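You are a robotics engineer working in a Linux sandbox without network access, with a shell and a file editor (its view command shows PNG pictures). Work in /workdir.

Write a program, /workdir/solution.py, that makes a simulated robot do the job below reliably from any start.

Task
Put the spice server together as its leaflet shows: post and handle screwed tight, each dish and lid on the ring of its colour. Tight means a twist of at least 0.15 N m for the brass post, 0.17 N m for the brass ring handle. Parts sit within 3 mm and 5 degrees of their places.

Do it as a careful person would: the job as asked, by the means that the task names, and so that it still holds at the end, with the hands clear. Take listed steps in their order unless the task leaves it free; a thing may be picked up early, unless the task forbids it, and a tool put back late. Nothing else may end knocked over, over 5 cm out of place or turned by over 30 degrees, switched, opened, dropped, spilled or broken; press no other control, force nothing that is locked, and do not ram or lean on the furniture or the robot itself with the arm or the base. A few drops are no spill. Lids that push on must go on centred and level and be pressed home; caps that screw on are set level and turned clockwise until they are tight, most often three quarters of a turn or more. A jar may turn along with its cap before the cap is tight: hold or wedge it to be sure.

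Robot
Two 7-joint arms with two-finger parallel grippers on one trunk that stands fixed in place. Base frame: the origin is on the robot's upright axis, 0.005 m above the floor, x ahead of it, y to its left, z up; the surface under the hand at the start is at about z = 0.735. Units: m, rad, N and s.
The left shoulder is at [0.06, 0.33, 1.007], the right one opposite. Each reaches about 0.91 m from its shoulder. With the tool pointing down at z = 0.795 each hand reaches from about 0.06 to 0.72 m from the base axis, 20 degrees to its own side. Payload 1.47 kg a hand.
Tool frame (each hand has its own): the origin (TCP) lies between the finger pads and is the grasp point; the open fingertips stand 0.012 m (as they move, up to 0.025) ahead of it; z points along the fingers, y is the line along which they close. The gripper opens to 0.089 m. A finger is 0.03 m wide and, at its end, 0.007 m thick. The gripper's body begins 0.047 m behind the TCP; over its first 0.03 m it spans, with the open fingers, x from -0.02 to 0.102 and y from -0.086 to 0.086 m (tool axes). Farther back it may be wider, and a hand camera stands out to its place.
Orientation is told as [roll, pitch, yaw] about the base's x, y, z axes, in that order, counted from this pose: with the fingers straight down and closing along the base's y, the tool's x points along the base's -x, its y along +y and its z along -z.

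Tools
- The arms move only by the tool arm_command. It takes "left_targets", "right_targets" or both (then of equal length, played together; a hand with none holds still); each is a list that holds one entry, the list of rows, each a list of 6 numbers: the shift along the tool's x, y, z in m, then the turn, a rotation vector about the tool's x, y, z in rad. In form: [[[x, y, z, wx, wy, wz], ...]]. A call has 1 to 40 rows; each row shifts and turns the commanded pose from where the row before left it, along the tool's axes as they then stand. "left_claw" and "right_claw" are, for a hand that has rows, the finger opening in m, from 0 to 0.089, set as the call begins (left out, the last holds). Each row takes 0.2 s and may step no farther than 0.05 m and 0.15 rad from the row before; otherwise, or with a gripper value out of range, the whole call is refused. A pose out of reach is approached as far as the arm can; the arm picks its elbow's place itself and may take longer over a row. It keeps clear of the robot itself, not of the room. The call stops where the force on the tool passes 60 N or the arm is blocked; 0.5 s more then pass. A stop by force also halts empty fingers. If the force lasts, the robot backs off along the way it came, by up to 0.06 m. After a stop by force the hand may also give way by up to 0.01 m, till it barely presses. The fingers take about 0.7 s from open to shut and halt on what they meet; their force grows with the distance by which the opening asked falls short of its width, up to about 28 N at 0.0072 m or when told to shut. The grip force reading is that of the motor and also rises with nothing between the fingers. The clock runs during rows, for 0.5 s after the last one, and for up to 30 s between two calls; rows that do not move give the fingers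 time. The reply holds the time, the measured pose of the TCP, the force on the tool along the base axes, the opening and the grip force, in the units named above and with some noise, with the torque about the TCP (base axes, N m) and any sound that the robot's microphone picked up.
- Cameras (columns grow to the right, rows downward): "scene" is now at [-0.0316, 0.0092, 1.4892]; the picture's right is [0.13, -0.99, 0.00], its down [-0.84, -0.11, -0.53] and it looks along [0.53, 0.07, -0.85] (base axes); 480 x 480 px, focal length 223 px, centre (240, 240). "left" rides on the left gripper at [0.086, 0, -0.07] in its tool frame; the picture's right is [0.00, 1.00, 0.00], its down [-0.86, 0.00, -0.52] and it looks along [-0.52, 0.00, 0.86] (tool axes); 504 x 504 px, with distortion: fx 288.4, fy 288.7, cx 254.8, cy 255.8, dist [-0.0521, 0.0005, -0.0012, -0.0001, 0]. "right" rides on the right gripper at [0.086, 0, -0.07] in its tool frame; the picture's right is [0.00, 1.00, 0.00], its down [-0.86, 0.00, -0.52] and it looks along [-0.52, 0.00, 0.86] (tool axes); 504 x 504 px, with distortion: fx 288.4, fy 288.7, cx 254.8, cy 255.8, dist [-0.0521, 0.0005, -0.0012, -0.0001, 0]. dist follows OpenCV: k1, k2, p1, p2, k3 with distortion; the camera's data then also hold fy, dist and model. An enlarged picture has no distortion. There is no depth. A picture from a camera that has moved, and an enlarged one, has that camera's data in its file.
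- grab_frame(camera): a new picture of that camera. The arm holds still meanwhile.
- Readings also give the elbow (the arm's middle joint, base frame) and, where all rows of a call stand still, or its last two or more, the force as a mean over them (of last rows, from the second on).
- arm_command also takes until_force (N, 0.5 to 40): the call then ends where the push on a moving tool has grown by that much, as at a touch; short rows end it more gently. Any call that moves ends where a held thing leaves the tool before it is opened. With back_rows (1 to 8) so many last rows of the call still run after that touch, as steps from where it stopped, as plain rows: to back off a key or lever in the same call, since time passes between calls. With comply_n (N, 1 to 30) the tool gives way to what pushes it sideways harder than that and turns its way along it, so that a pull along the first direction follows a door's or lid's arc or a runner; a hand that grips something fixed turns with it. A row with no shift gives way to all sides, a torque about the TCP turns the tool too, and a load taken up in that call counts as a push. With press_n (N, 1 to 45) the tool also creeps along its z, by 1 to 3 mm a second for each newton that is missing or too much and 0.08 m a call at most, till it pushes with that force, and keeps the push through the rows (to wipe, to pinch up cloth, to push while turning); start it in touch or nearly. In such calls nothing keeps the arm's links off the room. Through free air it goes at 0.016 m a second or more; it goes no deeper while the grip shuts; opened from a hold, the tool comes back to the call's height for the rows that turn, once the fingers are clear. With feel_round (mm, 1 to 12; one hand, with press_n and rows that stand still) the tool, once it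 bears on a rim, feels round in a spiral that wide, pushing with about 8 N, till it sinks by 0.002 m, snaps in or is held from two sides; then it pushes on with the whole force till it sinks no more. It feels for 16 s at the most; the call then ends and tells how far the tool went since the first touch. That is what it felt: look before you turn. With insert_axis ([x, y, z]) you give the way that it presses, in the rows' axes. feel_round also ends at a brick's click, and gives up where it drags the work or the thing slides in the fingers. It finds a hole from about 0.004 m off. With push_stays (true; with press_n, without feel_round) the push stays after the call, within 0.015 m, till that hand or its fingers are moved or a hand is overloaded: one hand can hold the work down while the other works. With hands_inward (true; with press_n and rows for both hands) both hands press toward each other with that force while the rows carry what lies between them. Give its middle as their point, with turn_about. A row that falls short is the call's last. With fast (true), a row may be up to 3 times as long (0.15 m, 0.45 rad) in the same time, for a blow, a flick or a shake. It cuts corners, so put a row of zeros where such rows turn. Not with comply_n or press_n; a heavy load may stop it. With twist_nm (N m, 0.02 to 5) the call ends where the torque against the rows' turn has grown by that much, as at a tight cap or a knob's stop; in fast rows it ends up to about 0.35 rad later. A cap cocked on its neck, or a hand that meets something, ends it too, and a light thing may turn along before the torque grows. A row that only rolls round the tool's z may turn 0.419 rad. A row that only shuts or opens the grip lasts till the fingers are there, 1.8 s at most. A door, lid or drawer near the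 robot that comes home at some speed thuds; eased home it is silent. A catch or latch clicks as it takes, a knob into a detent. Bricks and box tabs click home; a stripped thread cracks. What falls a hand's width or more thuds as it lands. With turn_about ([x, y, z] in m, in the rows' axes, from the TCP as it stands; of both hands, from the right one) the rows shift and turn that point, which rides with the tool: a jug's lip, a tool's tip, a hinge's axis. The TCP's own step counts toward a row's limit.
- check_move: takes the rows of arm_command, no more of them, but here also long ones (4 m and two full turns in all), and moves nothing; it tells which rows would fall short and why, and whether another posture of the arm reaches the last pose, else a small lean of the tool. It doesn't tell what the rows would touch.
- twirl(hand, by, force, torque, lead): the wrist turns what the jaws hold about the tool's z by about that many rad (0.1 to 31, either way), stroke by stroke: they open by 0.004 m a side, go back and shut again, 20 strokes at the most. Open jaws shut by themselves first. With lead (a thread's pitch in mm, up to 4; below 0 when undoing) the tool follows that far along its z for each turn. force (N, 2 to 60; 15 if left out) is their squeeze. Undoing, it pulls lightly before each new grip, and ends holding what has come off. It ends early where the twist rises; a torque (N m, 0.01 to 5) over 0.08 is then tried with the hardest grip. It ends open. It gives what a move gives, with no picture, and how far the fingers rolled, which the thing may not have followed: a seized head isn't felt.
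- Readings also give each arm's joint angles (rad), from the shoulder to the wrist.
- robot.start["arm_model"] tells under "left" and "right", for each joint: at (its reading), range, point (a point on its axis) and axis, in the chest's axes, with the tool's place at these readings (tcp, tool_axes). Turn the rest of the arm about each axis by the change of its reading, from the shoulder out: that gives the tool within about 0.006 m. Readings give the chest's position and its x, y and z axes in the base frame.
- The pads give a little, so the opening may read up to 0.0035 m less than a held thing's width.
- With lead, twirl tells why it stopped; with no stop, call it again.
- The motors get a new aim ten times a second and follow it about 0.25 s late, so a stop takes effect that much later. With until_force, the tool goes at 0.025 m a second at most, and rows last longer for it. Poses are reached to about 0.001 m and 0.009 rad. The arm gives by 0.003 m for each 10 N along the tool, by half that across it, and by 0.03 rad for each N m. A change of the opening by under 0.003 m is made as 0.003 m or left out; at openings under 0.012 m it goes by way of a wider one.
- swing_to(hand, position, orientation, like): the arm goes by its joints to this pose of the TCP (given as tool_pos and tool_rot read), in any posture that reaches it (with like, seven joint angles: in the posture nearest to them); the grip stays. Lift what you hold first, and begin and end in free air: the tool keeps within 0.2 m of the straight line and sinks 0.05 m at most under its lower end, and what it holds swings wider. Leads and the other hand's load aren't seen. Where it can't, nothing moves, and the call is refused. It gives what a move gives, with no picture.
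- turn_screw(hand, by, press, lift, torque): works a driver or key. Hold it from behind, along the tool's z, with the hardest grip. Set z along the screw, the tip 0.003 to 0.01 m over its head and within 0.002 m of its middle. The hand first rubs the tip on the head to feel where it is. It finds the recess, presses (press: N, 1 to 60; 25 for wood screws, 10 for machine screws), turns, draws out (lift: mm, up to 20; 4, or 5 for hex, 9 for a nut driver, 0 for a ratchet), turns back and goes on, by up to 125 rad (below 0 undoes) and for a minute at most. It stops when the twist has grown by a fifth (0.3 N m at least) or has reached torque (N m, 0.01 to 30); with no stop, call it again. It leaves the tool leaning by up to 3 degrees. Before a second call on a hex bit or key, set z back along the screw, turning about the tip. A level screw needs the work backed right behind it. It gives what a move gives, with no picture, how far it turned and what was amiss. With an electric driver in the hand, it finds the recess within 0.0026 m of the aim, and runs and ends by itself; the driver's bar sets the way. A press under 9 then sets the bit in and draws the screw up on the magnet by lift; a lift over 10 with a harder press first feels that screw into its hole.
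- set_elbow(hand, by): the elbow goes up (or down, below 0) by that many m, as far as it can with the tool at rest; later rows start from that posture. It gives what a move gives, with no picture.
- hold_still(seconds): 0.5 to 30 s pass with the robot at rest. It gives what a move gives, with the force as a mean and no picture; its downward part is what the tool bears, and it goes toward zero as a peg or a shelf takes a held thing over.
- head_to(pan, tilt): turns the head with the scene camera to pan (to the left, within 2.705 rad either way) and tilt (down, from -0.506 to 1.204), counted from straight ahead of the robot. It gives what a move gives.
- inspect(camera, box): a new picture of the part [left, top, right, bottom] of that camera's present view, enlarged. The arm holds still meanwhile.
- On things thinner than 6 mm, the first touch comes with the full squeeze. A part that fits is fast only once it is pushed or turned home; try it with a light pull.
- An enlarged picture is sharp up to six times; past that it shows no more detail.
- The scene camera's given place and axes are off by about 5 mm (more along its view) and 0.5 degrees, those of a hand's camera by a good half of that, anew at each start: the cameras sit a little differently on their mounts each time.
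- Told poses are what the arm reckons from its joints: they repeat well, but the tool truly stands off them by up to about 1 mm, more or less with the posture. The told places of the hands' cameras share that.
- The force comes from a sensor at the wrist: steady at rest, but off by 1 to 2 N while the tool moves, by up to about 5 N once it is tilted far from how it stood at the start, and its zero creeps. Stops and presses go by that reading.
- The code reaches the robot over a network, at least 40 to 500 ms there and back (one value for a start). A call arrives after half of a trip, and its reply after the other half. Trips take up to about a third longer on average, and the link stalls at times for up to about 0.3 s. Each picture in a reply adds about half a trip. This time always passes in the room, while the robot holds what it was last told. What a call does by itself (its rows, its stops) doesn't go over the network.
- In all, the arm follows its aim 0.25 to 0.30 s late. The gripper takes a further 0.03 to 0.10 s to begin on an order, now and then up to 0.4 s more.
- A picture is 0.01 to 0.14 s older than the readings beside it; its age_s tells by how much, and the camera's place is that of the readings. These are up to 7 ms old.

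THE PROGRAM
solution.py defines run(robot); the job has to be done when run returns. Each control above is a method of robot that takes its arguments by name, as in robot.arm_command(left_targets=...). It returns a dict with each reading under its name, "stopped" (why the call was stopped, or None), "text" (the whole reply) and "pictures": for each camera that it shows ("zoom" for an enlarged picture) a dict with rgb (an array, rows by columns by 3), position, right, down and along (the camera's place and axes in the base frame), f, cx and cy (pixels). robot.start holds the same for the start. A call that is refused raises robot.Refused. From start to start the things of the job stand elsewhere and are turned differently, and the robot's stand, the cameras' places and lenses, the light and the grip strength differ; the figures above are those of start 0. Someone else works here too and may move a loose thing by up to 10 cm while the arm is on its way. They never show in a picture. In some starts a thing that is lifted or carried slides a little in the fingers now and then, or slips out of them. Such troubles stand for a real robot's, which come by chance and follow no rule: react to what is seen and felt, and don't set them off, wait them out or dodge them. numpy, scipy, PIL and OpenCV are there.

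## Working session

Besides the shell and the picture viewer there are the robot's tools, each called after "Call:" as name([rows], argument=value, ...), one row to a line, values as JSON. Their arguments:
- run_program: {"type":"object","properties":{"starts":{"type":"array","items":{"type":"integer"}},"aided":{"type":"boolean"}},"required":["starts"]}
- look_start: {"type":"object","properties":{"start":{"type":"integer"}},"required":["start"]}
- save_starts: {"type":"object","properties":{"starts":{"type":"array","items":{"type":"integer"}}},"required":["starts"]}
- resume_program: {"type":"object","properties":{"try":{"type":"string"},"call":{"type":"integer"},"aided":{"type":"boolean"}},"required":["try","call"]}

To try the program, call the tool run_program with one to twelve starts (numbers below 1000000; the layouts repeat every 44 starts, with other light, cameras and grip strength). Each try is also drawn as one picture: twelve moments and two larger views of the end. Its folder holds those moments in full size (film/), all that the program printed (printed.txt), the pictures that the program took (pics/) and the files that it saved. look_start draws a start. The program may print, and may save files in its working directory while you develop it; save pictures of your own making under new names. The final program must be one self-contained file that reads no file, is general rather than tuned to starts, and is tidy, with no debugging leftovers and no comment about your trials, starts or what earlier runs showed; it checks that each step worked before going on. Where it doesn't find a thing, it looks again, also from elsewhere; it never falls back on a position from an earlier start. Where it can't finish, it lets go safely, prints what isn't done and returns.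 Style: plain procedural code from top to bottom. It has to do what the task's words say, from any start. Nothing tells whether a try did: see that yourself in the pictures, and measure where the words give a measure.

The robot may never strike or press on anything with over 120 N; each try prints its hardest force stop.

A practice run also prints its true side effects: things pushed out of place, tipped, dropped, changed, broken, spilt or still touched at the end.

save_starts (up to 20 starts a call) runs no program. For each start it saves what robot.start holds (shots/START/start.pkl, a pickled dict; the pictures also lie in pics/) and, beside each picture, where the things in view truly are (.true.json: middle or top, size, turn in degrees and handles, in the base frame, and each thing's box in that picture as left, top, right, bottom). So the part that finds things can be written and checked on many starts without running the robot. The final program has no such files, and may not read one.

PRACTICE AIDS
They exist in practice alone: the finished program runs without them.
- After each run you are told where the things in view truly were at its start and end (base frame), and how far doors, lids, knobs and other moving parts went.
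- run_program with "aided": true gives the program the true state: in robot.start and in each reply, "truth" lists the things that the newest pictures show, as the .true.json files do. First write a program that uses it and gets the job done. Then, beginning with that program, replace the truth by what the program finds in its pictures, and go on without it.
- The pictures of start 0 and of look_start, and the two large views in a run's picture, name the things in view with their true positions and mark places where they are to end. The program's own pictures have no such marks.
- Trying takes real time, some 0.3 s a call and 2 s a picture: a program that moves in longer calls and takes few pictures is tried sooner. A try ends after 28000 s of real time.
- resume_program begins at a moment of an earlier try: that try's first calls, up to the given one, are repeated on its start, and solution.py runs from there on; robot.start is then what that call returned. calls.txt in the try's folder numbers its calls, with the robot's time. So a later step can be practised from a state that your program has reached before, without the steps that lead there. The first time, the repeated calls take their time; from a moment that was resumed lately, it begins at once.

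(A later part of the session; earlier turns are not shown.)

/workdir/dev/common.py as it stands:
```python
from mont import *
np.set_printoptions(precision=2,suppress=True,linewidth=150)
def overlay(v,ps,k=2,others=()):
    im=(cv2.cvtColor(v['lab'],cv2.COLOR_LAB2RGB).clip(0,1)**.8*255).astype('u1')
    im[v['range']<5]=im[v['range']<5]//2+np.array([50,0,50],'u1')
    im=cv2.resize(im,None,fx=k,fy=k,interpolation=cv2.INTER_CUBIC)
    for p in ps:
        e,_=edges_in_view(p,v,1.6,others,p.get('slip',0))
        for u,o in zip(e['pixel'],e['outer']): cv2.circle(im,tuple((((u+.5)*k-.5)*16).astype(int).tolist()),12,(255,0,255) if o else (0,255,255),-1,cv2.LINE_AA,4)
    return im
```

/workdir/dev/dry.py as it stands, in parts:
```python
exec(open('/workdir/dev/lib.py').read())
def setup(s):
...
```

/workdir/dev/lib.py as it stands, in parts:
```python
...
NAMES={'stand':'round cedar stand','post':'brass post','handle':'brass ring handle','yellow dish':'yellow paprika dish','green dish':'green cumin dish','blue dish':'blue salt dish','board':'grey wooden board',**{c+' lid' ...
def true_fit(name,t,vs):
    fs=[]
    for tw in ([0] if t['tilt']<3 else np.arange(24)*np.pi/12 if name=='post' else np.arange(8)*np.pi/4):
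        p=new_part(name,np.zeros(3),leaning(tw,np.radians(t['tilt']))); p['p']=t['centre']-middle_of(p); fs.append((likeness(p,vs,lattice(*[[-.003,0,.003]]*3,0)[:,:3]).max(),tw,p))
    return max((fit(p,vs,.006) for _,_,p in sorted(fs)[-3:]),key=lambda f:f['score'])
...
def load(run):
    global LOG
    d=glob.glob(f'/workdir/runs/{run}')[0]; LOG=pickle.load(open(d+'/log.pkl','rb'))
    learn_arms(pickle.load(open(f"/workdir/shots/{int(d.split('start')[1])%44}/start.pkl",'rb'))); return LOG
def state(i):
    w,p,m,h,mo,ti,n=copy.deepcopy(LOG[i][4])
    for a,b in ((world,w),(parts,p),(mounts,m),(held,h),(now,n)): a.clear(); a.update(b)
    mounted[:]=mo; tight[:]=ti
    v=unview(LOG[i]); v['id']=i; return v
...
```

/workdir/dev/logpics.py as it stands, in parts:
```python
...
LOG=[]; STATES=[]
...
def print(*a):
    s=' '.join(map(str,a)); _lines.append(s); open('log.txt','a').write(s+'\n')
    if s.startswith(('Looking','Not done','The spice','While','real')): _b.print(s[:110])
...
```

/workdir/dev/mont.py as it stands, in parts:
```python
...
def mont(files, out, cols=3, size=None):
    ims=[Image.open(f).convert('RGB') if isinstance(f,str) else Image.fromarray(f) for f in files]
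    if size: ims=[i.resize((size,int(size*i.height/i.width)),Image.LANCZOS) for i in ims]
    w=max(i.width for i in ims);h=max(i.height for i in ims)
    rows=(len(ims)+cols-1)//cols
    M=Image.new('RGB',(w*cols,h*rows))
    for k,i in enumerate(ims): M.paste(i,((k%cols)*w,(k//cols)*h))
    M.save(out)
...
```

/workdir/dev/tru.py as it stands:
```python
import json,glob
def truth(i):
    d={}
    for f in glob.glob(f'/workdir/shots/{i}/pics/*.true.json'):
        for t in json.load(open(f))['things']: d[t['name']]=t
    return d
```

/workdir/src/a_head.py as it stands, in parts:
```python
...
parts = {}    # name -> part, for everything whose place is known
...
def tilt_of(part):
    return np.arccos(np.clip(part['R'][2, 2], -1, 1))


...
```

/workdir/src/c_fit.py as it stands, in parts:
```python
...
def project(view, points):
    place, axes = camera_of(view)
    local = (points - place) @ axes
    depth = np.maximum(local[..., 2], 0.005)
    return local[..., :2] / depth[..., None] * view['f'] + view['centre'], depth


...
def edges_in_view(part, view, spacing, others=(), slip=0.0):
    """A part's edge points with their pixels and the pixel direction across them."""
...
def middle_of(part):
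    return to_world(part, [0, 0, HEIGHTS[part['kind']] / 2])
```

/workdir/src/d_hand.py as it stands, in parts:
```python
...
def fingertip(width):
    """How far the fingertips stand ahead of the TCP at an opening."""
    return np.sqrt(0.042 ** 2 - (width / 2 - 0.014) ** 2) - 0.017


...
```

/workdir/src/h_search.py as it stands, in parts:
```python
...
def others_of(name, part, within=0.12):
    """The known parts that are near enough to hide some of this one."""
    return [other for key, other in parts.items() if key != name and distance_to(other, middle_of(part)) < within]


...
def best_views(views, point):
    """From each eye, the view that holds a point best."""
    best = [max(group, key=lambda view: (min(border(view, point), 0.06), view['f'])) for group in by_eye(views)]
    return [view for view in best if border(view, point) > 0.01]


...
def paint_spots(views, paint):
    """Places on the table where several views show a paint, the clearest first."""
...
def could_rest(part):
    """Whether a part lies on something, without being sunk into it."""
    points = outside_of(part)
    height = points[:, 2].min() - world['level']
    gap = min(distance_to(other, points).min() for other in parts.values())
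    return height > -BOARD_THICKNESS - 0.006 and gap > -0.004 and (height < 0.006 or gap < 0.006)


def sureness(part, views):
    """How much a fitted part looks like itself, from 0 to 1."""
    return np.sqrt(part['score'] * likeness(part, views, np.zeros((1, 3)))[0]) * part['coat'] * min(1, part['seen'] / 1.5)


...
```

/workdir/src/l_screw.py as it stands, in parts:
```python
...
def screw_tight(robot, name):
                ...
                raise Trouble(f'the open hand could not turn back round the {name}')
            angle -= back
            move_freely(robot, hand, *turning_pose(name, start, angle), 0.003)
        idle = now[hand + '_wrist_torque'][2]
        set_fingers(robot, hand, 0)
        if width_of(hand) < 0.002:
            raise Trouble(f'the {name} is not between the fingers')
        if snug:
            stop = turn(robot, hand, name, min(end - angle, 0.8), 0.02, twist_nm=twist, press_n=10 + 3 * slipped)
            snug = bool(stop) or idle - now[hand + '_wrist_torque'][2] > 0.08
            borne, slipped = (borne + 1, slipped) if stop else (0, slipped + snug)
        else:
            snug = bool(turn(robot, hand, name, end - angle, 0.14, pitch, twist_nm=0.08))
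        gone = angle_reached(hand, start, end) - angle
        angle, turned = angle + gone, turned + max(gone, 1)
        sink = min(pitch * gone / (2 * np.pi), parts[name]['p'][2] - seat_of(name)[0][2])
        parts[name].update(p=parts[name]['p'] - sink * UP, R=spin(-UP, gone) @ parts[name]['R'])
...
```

```bash
cd /workdir; cp solution.py dev/backup_024.py; echo 227; sed -n '/^green dish/,$p' runs/024_start227/log.txt | grep -n "" | sed -n '1,12p' | cut -c1-170;  sed -n '/^green lid/,$p' runs/024_start227/log.txt | cut -c1-170 | awk 'NR<22 || /SOUND/'; echo 222; grep -B8 -A10 "left the tool" runs/024_start222/log.txt | cut -c1-220 | head -40; echo 225; grep -v "refit\|turn" runs/024_start225/log.txt | cut -c1-170
```

```text
227
1:green dish 581.3
2:  plan green dish left 2.21 78.0 (58, 72)
3:    refit green dish 0.79 0.86 0.9 1.0 [-0.7  1.5  0.3] 0.3 94
4:    refit green dish 0.8 0.86 0.9 1.0 [ 0. -0. -0.] 0.0 94
5:    refit green dish 0.74 0.83 0.89 1.0 [-0.1 -0.1 -0.1] 0.2 95
6:    refit green dish 0.76 0.84 0.89 2.0 [ 0.1  0.  -0. ] 0.1 95
7:    refit green dish 0.82 0.81 0.87 0.6 [0.1 0.8 0.5] 1.0 96
8:    refit stand 0.78 0.81 0.71 0.32 [0.9 1.  0. ] 0.0 99
9:    refit green dish 0.71 0.88 0.91 0.61 [-0.1 -0.1  0.1] 0.1 99
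10:   line up [-1.1 -1.1 47.1] 0.2
11:    refit stand 0.9 0.86 0.91 0.23 [-0.   0.3 -0. ] 0.0 102
12:    refit green dish 0.69 0.87 0.9 0.6 [-0.2 -0.3  0.3] 0.3 102
green lid 771.9
  plan green lid right 0.13 13.0 (17, 31)
    refit green lid 0.98 0.98 0.91 1.0 [-0.  -0.1  0.5] 0.5 154
    refit green lid 0.98 0.98 0.91 1.0 [0. 0. 0.] 0.0 154
    refit green lid 1.0 0.97 0.89 0.8 [-0.1  0.1  0. ] 0.3 155
    refit green lid 0.99 0.97 0.9 1.8 [ 0.  -0.1 -0.1] 0.1 155
    refit green lid 1.0 0.98 0.9 0.64 [-0.3  0.7 -0.2] 0.2 156
    refit stand 0.77 0.74 0.91 0.84 [ 0.3 -0.2 -0. ] 0.1 159
    refit green dish 0.8 0.86 0.7 1.83 [-0.6  0.4 -0. ] 0.0 159
    refit green lid 0.89 0.84 0.87 1.84 [0.4 0.3 0.1] 1.4 159
   line up [ 0.9 -0.4 50.6] 1.2
    refit stand 0.75 0.73 0.93 1.0 [-0.1  0.   0. ] 0.0 162
    refit green dish 0.65 0.8 0.44 1.14 [-0.9  0.6  0. ] 0.0 162
Looking again: the green dish is not where it was.
survey 823.3 ss:0.00 bl:0.57 pp:[ 0.8  0.2 -0. ]0.0 hh:[ 0.   0.1 -0.1]0.2 yd:[-0.3 -0.5 -0. ]0.0 gd:[-0.2 -0.3 -0.6]0.2 bd:[0.  0.9 0.4]0.7 yl:[ 2.  -0.9 -2.8]0.2
blue lid 823.3
Looking again: the green lid can't be set down from this grip.
survey 831.4 ss:0.00 bl:0.58 pp:[ 0.8  0.2 -0. ]0.0 hh:[ 0.   0.1 -0.1]0.2 yd:[-0.3 -0.5 -0. ]0.0 gd:[-0.1 -0.3 -0.6]0.2 bd:[-0.5  1.1  0.8]0.7 yl:[ 2.  -0.9 -2.8]0.2
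green lid 831.4
Looking again: the green lid can't be set down from this grip.
survey 839.4 ss:0.00 bl:0.57 yl:0.40 pp:[ 0.8  0.2 -0. ]0.0 hh:[ 0.   0.1 -0.1]0.2 yd:[-0.3 -0.5 -0. ]0.0 gd:[-0.3 -0.2 -0.6]0.2 bd:[-1.   1.7  1.2]0.6 yl:[ 3.1 -1.5 -3.3
SOUND 958.3 ['heard: crash']
222
survey 61.9 ss:0.00 bd:0.62 bl:0.63 gd:0.52 gl:0.74 yd:0.52 yl:0.64 hh:0.54 pp:0.84
post 61.9
  plan post left 1.3 -65.0 (25, 39)
    refit post 1.0 1.0 0.97 1.0 [-0.3  0.1  0.3] 0.4 17
    refit post 1.0 1.0 0.97 1.0 [ 0.  -0.   0.2] 0.1 17
    refit post 1.0 1.0 0.97 1.0 [-0.  -0.1 -0.5] 0.3 18
    refit post 1.0 1.0 0.97 2.0 [0.  0.  0.3] 0.2 18
Looking again: a move ended early: stopped in row 8 (left hand): the held thing left the tool; the commanded pose is now the measured one.
survey 109.6 ss:0.00 bd:0.57 bl:0.62 gd:0.51 gl:0.73 yd:0.50 yl:0.64 hh:0.54 pp:0.86
post 109.6
  plan post left 1.58 78.0 (25, 39)
    refit post 0.93 0.94 0.95 1.0 [-0.9 -0.3  0.6] 0.6 25
    refit post 0.94 0.95 0.95 1.0 [0. 0. 0.] 0.0 25
    refit post 0.89 0.91 0.93 1.0 [0.  0.2 0. ] 0.0 26
    refit post 0.91 0.93 0.94 2.0 [-0.  -0.1 -0. ] 0.0 26
    refit post 0.91 0.88 0.93 0.72 [ 1.1  1.6 -0.1] 0.7 27
REFUSED left [ 0.01 -0.21 -0.01  2.67  0.24  0.83  0.77] [-0.02  0.62  0.    1.78  1.14  1.66 -2.46] [[0.52517935 0.10842259 0.90510792]] it found no way there; nothing moved
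    refit stand 0.86 0.84 0.88 2.05 [-0.3 -0.9  0. ] 0.0 30
225
survey 60.8 ss:0.00 bd:0.44 bl:0.58 gd:0.46 gl:0.63 yd:0.48 yl:0.60 hh:0.47 pp:0.58
post 60.8
  plan post left 1.57 -65.0 (25, 39)
   line up [-1.  -0.5 42.2] 0.6
   line up [-0.1  0.2  0.2] 0.1
   lowered [ 0.  -0.   4.3] True
   seated [0.4 0.2 4.2] 0.7
  strokes left 5.445427266222309 0.0
   screwed [0.  0.  0.2] 23.0 0
survey 248.6 ss:0.00 bd:0.43 bl:0.61 gd:0.51 gl:0.62 yd:0.47 yl:0.60 hh:0.42 pp:[0.  0.  0.2]0.1
handle 248.6
  plan handle None inf None None
  plan handle None inf None None
Looking again: there is no room to grip the handle.
survey 257.0 ss:0.00 bd:0.43 bl:0.61 gd:0.51 gl:0.62 yd:0.47 yl:0.60 hh:0.43 pp:[0.  0.  0.2]0.1
handle 257.0
  plan handle None inf None None
  plan handle None inf None None
Looking again: there is no room to grip the handle.
survey 287.2 ss:0.00 bd:0.42 bl:0.59 gd:0.39 gl:0.63 yd:0.39 yl:0.56 hh:0.43 pp:[0.  0.  0.2]0.1
handle 287.2
  plan handle None inf None None
  plan handle left 3.48 -91.0 (23, 37)
Looking again: the handle is not where it was.
survey 358.7 ss:0.00 bd:0.49 bl:0.58 gd:0.51 gl:0.68 yd:0.43 yl:0.54 hh:0.39 pp:[0.  0.  0.2]0.1
handle 358.7
  plan handle None inf None None
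  plan handle left 3.97 -91.0 (23, 37)
Looking again: the handle is not where it was.
survey 434.4 ss:0.00 bd:0.46 bl:0.65 gd:0.50 gl:0.68 yd:0.46 yl:0.50 hh:0.37 pp:[0.  0.  0.2]0.1
Not done: handle, yellow dish, green dish, blue dish, yellow lid, green lid, blue lid
real 747 cpu 287 pics 90
```

```bash
cd /workdir && cat > dev/crop.py <<'E'
exec(open('/workdir/dev/lib.py').read())
def crop(v,c,r,ps=(),others=(),size=300):
    u,d=project(v,np.array(c)); h=r*v['f']/d; k=size/(2*h)
    im=(cv2.cvtColor(v['lab'],cv2.COLOR_LAB2RGB).clip(0,1)**.8*255).astype('u1')
    im[v['range']<d]=im[v['range']<d]//2+np.array([50,0,50],'u1')
    M=np.array([[k,0,size/2-k*u[0]],[0,k,size/2-k*u[1]]]); im=cv2.warpAffine(im,M,(size,size),flags=cv2.INTER_CUBIC)
    for p in ps:
        e,_=edges_in_view(p,v,1.6,others)
        for w,o in zip(e['pixel'],e['outer']): cv2.circle(im,tuple(((M@[*w,1])*16).astype(int).tolist()),10,(255,0,255) if o else (0,255,255),-1,cv2.LINE_AA,4)
    cv2.putText(im,f"{v.get('id')} {v['camera']}",(4,14),0,.5,(255,255,255),1)
    return im
E
cat > /tmp/a.py <<'E'
exec(open('/workdir/dev/crop.py').read())
load('024_start225'); vs=[state(i) for i in range(11,17)]; state(17); h=parts['handle']; print(middle_of(h),np.degrees(tilt_of(h)),h['score'],h['coat'],h['seen'])
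c=np.array([.429,.105,.754]); near=best_views(vs,c); ims=[crop(v,middle_of(h),.05,[h]) for v in best_views(vs,middle_of(h))]
t=truth(5)[NAMES['handle']]; f=true_fit('handle',dict(t,centre=c),near); print(f['score'],f['coat'],f['seen'],sureness(f,near),could_rest(f)); ims+=[crop(v,c,.05,[f]) for v in near]
print(np.array(paint_spots(vs,'brass')[:12]).T)
load('024_start227'); 
ids=[i for i in range(163,175)]; print([(i,LOG[i][1]) for i in ids])
vs=[state(i) for i in range(169,172)]; state(172); p=parts['yellow lid']; ims+=[crop(v,middle_of(p),.055,[p],others_of('yellow lid',p)) for v in vs]
mont(ims,'/tmp/m.png',3,300)
E
python3 /tmp/a.py
```

```text
[0.64 0.13 0.78] 107.18281736471424 0.528116348641723 0.9734958851581457 2.5078973899406294
0.5258420745941681 0.7085358429309162 3.0 0.4278467788161619 True
[[ 0.47  0.44  0.49  0.55  0.63  0.6   0.44  0.4   0.63  0.69  0.64  0.58]
 [-0.12  0.12  0.22  0.27  0.3   0.3   0.26  0.26  0.46  0.48  0.13  0.1 ]
 [ 0.77  0.76  0.76  0.76  0.77  0.81  0.77  0.77  0.81  0.74  0.77  0.77]]
[(163, 'left'), (164, 'left'), (165, 'right'), (166, 'right'), (167, 'scene'), (168, 'scene'), (169, 'left'), (170, 'right'), (171, 'scene'), (172, 'left'), (173, 'left'), (174, 'right')]
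```

View /tmp/m.png

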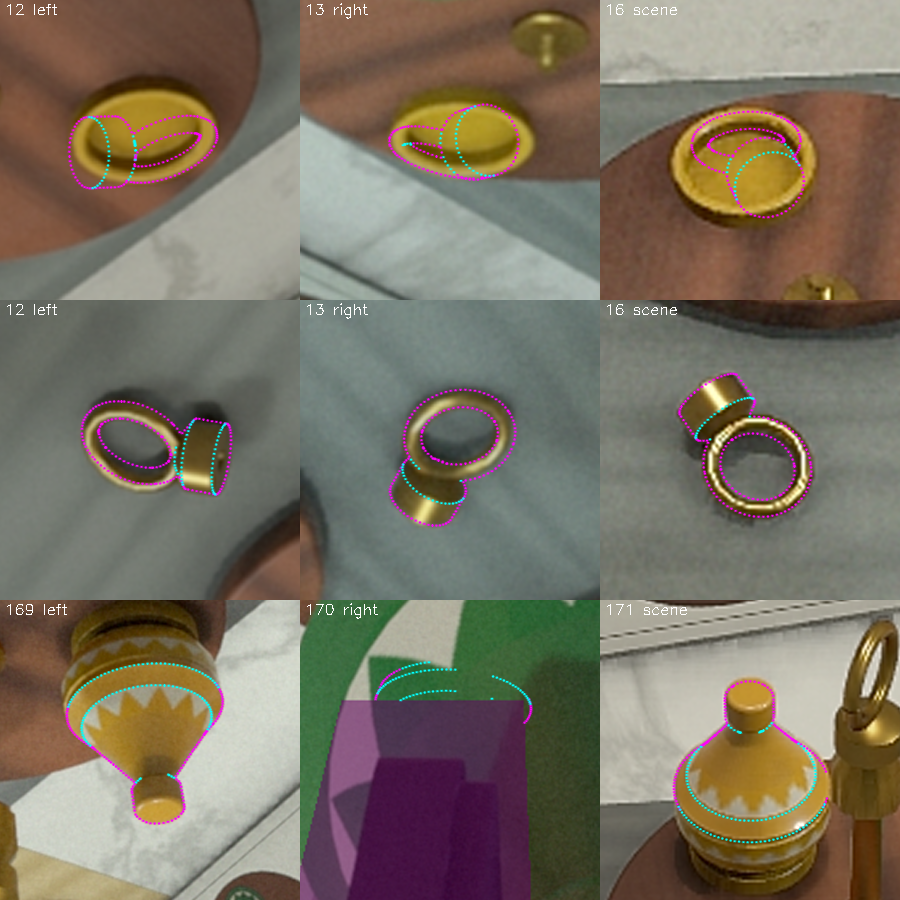

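```bash
cd /workdir && cat > dev/stats.py <<'E'
import sys,re,glob
for d in sorted(glob.glob(f'/workdir/runs/{sys.argv[1]}*')):
    print('==',d.split('/')[-1]); L=open(d+'/log.txt').read().split('\n'); last=[l for l in L if l.startswith('survey')][-1:]
    for l in L:
        l=re.sub(r'\s+',' ',l).strip(); n=[float(x) for x in re.findall(r'-?\d+\.?\d*',l)]
        if l.startswith('refit'):
            if n[0]<.5 or n[1]<.62 or n[2]<.5 or max(map(abs,n[4:7]))>2.6 or n[7]>4: print('  ',l)
        elif l.startswith('seated'):
            if max(map(abs,n[:2]))>1.7 or n[3]>2.5: print('  ',l)
        elif l.startswith(('Looking','SOUND','ELSE','While','Not done','width','found')): print('  ',l[:150])
        elif l.startswith('screwed'): print('  ',l)
    print('  ',re.sub(r'\s+',' ',*last) if last else '')
E
python3 dev/stats.py 024_start22[027] | grep -v "set down"; grep -h "press_n" runs/024*/log.txt | sed 's/stopped in row/S/; s/the torque grew.*measured one//; s/twist_nm//; s/press_n//' | cut -c1-110
```

```text
== 024_start220
   refit post 0.91 0.89 0.98 2.39 [-2.7 -5.3 -1.1] 3.3 22
   screwed [-0. -0.2 0.2] 26.6 0
   refit handle 0.94 0.92 0.93 2.27 [-0.9 -3.3 -0.6] 6.4 73
   refit handle 0.9 0.89 0.96 2.6 [-0.3 -0.1 0.1] 5.5 81
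   screwed [-0.3 -0.1 0.1] 24.2 0
   refit yellow dish 0.76 0.72 0.9 1.15 [-1. 2.9 2.2] 5.0 96
   seated [-0. -0.7 0.8] 2.6
   survey 995.7 ss:0.00 pp:[-0.1 0.1 0. ]0.0 hh:[-0.3 -0.1 0.1]0.3 yd:[-0.9 0.1 -0. ]0.0 gd:[-0.1 0.6 -0. ]0.0 bd:[ 0.3 0.6 -0. ]0.0 yl:[-1.6 -0.2 -2. ]0.2 gl:[ 0.1 1.5 -2. ]0.1 bl:[ 1. 1.1 -2.3]0.1
== 024_start222
   Looking again: a move ended early: stopped in row 8 (left hand): the held thing left the tool; the commanded pose is now the measured one.
   screwed [-0.1 -0.1 0.3] 25.0 0
   refit handle 0.94 0.94 0.95 0.88 [ 3. 4.1 -0.3] 8.3 53
   refit handle 0.91 0.88 0.94 2.6 [-0.2 -0.1 -0.1] 7.3 68
   screwed [-0.2 -0.1 -0.1] 24.3 0
   refit yellow lid 0.17 0.14 0.21 0.91 [ 12.9 -12.4 29.7] 12.8 136
   Looking again: the yellow lid is not where it was.
   survey 858.5 ss:0.00 pp:[-0.2 0.1 0. ]0.0 hh:[-0.2 -0.1 -0.1]0.4 yd:[-0.3 0.2 -0. ]0.0 gd:[ 0. -0.5 -0. ]0.0 bd:[-0. -0.5 -0. ]0.0 yl:[ 0.6 -0.3 -1.6]0.2 gl:[-0.2 0.2 -1.3]0.1 bl:[ 1.5 -0.6 -1.9]0.3
== 024_start227
   screwed [-0. 0.1 0.3] 32.0 0
   refit handle 0.96 0.89 0.93 2.76 [ 0. 0.1 -0.1] 12.5 65
   screwed [ 0. 0.1 -0.1] 24.2 0
   refit green dish 0.65 0.8 0.44 1.14 [-0.9 0.6 0. ] 0.0 162
   Looking again: the green dish is not where it was.
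   SOUND 958.3 ['heard: crash']
   Not done: green lid, blue lid
   survey 936.2 ss:0.00 bl:0.54 pp:[ 0.8 0.2 -0. ]0.0 hh:[ 0. 0.1 -0.1]0.2 yd:[-0.3 -0.5 -0. ]0.0 gd:[ 0.2 -0.2 -0.5]0.2 bd:[0.2 1.7 0.6]0.8 yl:[ 1. -0.3 -2. ]0.3
     turn 0.8 {'': 0.22, '': 10} S 17 (left hand):  [ 0.06 -0.08  0.02] [0.1 0.1 0.7] 0.028 [528.3  41.7 875.1
     turn 0.8 {'': 0.22, '': 10} S 3 (left hand):  [ 0.01 -0.05  0.  ] [0.9 0.  0.6] 0.028 [528.9  42.6 875. ]
     turn 0.8 {'': 0.28, '': 10} S 23 (left hand):  [ 0.13  0.03 -0.03] [ 0.5 -0.1  1.1] 0.0064 [531.   41.  9
     turn 0.8 {'': 0.28, '': 10} S 3 (left hand):  [ 0.09  0.03 -0.11] [ 1.2 -0.4  1. ] 0.0064 [530.7  41.4 92
     turn 0.8 {'': 0.22, '': 10} S 16 (left hand):  [ 0.02  0.02 -0.04] [ 0.6  0.2 -0.1] 0.0255 [520.2  91.8 8
     turn 0.8 {'': 0.22, '': 10} S 3 (left hand):  [ 0.    0.07 -0.01] [ 0.6  0.4 -0.1] 0.0255 [519.6  93.2 86
     turn 0.8 {'': 0.28, '': 10} S 16 (left hand):  [-0.05  0.03 -0.04] [ 1.   0.1 -1.1] 0.0372 [520.5  93.4 9
     turn 0.8 {'': 0.28, '': 10} S 3 (left hand):  [-0.01  0.08 -0.01] [ 0.9 -0.1 -0.6] 0.0061 [521.2  94.3 91
     turn 0.8 {'': 0.22, '': 10} S 12 (left hand):  [-0.06 -0.02 -0.06] [0.5 0.4 0.9] 0.0248 [581.3  95.5 865.
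     turn 0.8 {'': 0.22, '': 10} S 4 (left hand):  [-0.09 -0.12 -0.07] [0.2 0.1 0.7] 0.0248 [582.6  95.7 863.6
     turn 0.8 {'': 0.22, '': 10} S 22 (left hand):  [-0.02  0.   -0.15] [-0.7  0.2  0.6] 0.0251 [606.6  77.5 8
     turn 0.8 {'': 0.22, '': 10} S 3 (left hand):  [-0.03 -0.04 -0.16] [-0.5  0.3  0.4] 0.0251 [606.5  78.3 88
     turn 0.8 {'': 0.28, '': 10} S 14 (left hand):  [-0.08 -0.04 -0.03] [-0.4  0.9  0.7] 0.0376 [606.4  78.3 9
     turn 0.8 {'': 0.28, '': 10} S 3 (left hand):  [-0.11  0.04  0.  ] [-0.2  0.9  1. ] 0.0376 [606.6  78.3 92
```

```bash
cd /workdir && cat > /tmp/a.py <<'E'
exec(open('/workdir/dev/crop.py').read())
for r,rng in (('021_start17',range(84,106)),('024_start220',list(range(19,26))+list(range(70,77))+list(range(93,100))),('024_start222',range(52,57))):
    load(r); last=None
    for i in rng:
        for h,g in LOG[i][4][3].items():
            w={'lid':48.2,'post':83,'handle':30.8,'dish':26.5}[g['kind']]*LOG[i][4][0]['mm']
            s=str((g['name'],np.round((g['p']+g['R'][:,2]*w)*1e3,1),np.round(np.degrees([np.arctan2(g['R'][0,2],-g['R'][2,2]),g['R'][1,2]]),1),round(fingertip(g['shut'])*1e3,1)))
            if s!=last: print(r,i,s,LOG[i][4][6][h+'_width'],LOG[i][4][6][h+'_grasp_force'])
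            last=s
E
python3 /tmp/a.py | sed 's/array//g; s/np.float64//'
```

```text
021_start17 84 ('yellow lid', ([ 0.1, -0.7, 12.8]), ([-13.1,  -0. ]), (24.7)) 0.0186 28.1
021_start17 85 ('yellow lid', ([ 0.3,  0.6, 12.8]), ([-13.2,   0.1]), (24.7)) 0.0186 28.3
021_start17 88 ('yellow lid', ([ 0.2, -0.2, 12.4]), ([-12.8,  -0.1]), (24.7)) 0.0186 27.7
021_start17 91 ('yellow lid', ([ 0.4, -0.2, 12.5]), ([-12.1,  -0.2]), (24.7)) 0.0186 27.9
021_start17 92 ('yellow lid', ([-5.3,  4.1, 16.6]), ([-22.8,   5.4]), (24.7)) 0.0186 27.6
021_start17 95 ('yellow lid', ([ 0.6, -0.3, 12.5]), ([-12.2,  -0.1]), (24.7)) 0.0186 27.6
021_start17 98 ('yellow lid', ([ 0.7, -0.3, 12.6]), ([-12.2,  -0. ]), (24.7)) 0.0186 27.8
021_start17 99 ('yellow lid', ([-6.6,  4.6, 17.5]), ([-26.7,   5.7]), (24.7)) 0.0186 27.5
021_start17 102 ('yellow lid', ([ 0.5, -0.4, 12.6]), ([-12.3,  -0.1]), (24.7)) 0.0186 28.1
021_start17 105 ('yellow lid', ([ 0.7, -0.2, 12.7]), ([-12. ,  -0.3]), (24.7)) 0.0186 28.1
024_start220 19 ('post', ([12.2,  0.2, 20.4]), ([64.7, -0.2]), (25.0)) 0.0269 27.5
024_start220 20 ('post', ([12.8,  0.1, 19.4]), ([64.3, -0.3]), (25.0)) 0.0269 27.9
024_start220 23 ('post', ([12.1, -0.5, 20.6]), ([60.9, -0. ]), (25.0)) 0.0269 28.1
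024_start220 70 ('handle', ([11.9, -0.5, 21.1]), ([90.9,  0. ]), (24.5)) 0.0408 28.0
024_start220 71 ('handle', ([11.9,  0.3, 20.7]), ([90.7,  0.5]), (24.5)) 0.0408 27.8
024_start220 74 ('handle', ([11.1, -0.1, 20.5]), ([84.7,  2.2]), (24.5)) 0.0408 27.7
024_start220 93 ('yellow dish', ([ 0.6, -0. ,  9.7]), ([13. , -0.1]), (21.4)) 0.0616 27.2
024_start220 94 ('yellow dish', ([-0.7,  0.2, 11.7]), ([13.2, -2.5]), (21.4)) 0.0616 27.4
024_start220 97 ('yellow dish', ([ 0.6, -0.2,  9.8]), ([12. ,  2.3]), (21.4)) 0.0616 27.2
024_start222 52 ('handle', ([-11.8,  -0.3,  22.8]), ([-64.4,   0.6]), (24.7)) 0.0376 27.1
024_start222 54 ('handle', ([-11.6,  -0.4,  23.7]), ([-56.2,   1.6]), (24.7)) 0.0376 27.6
```

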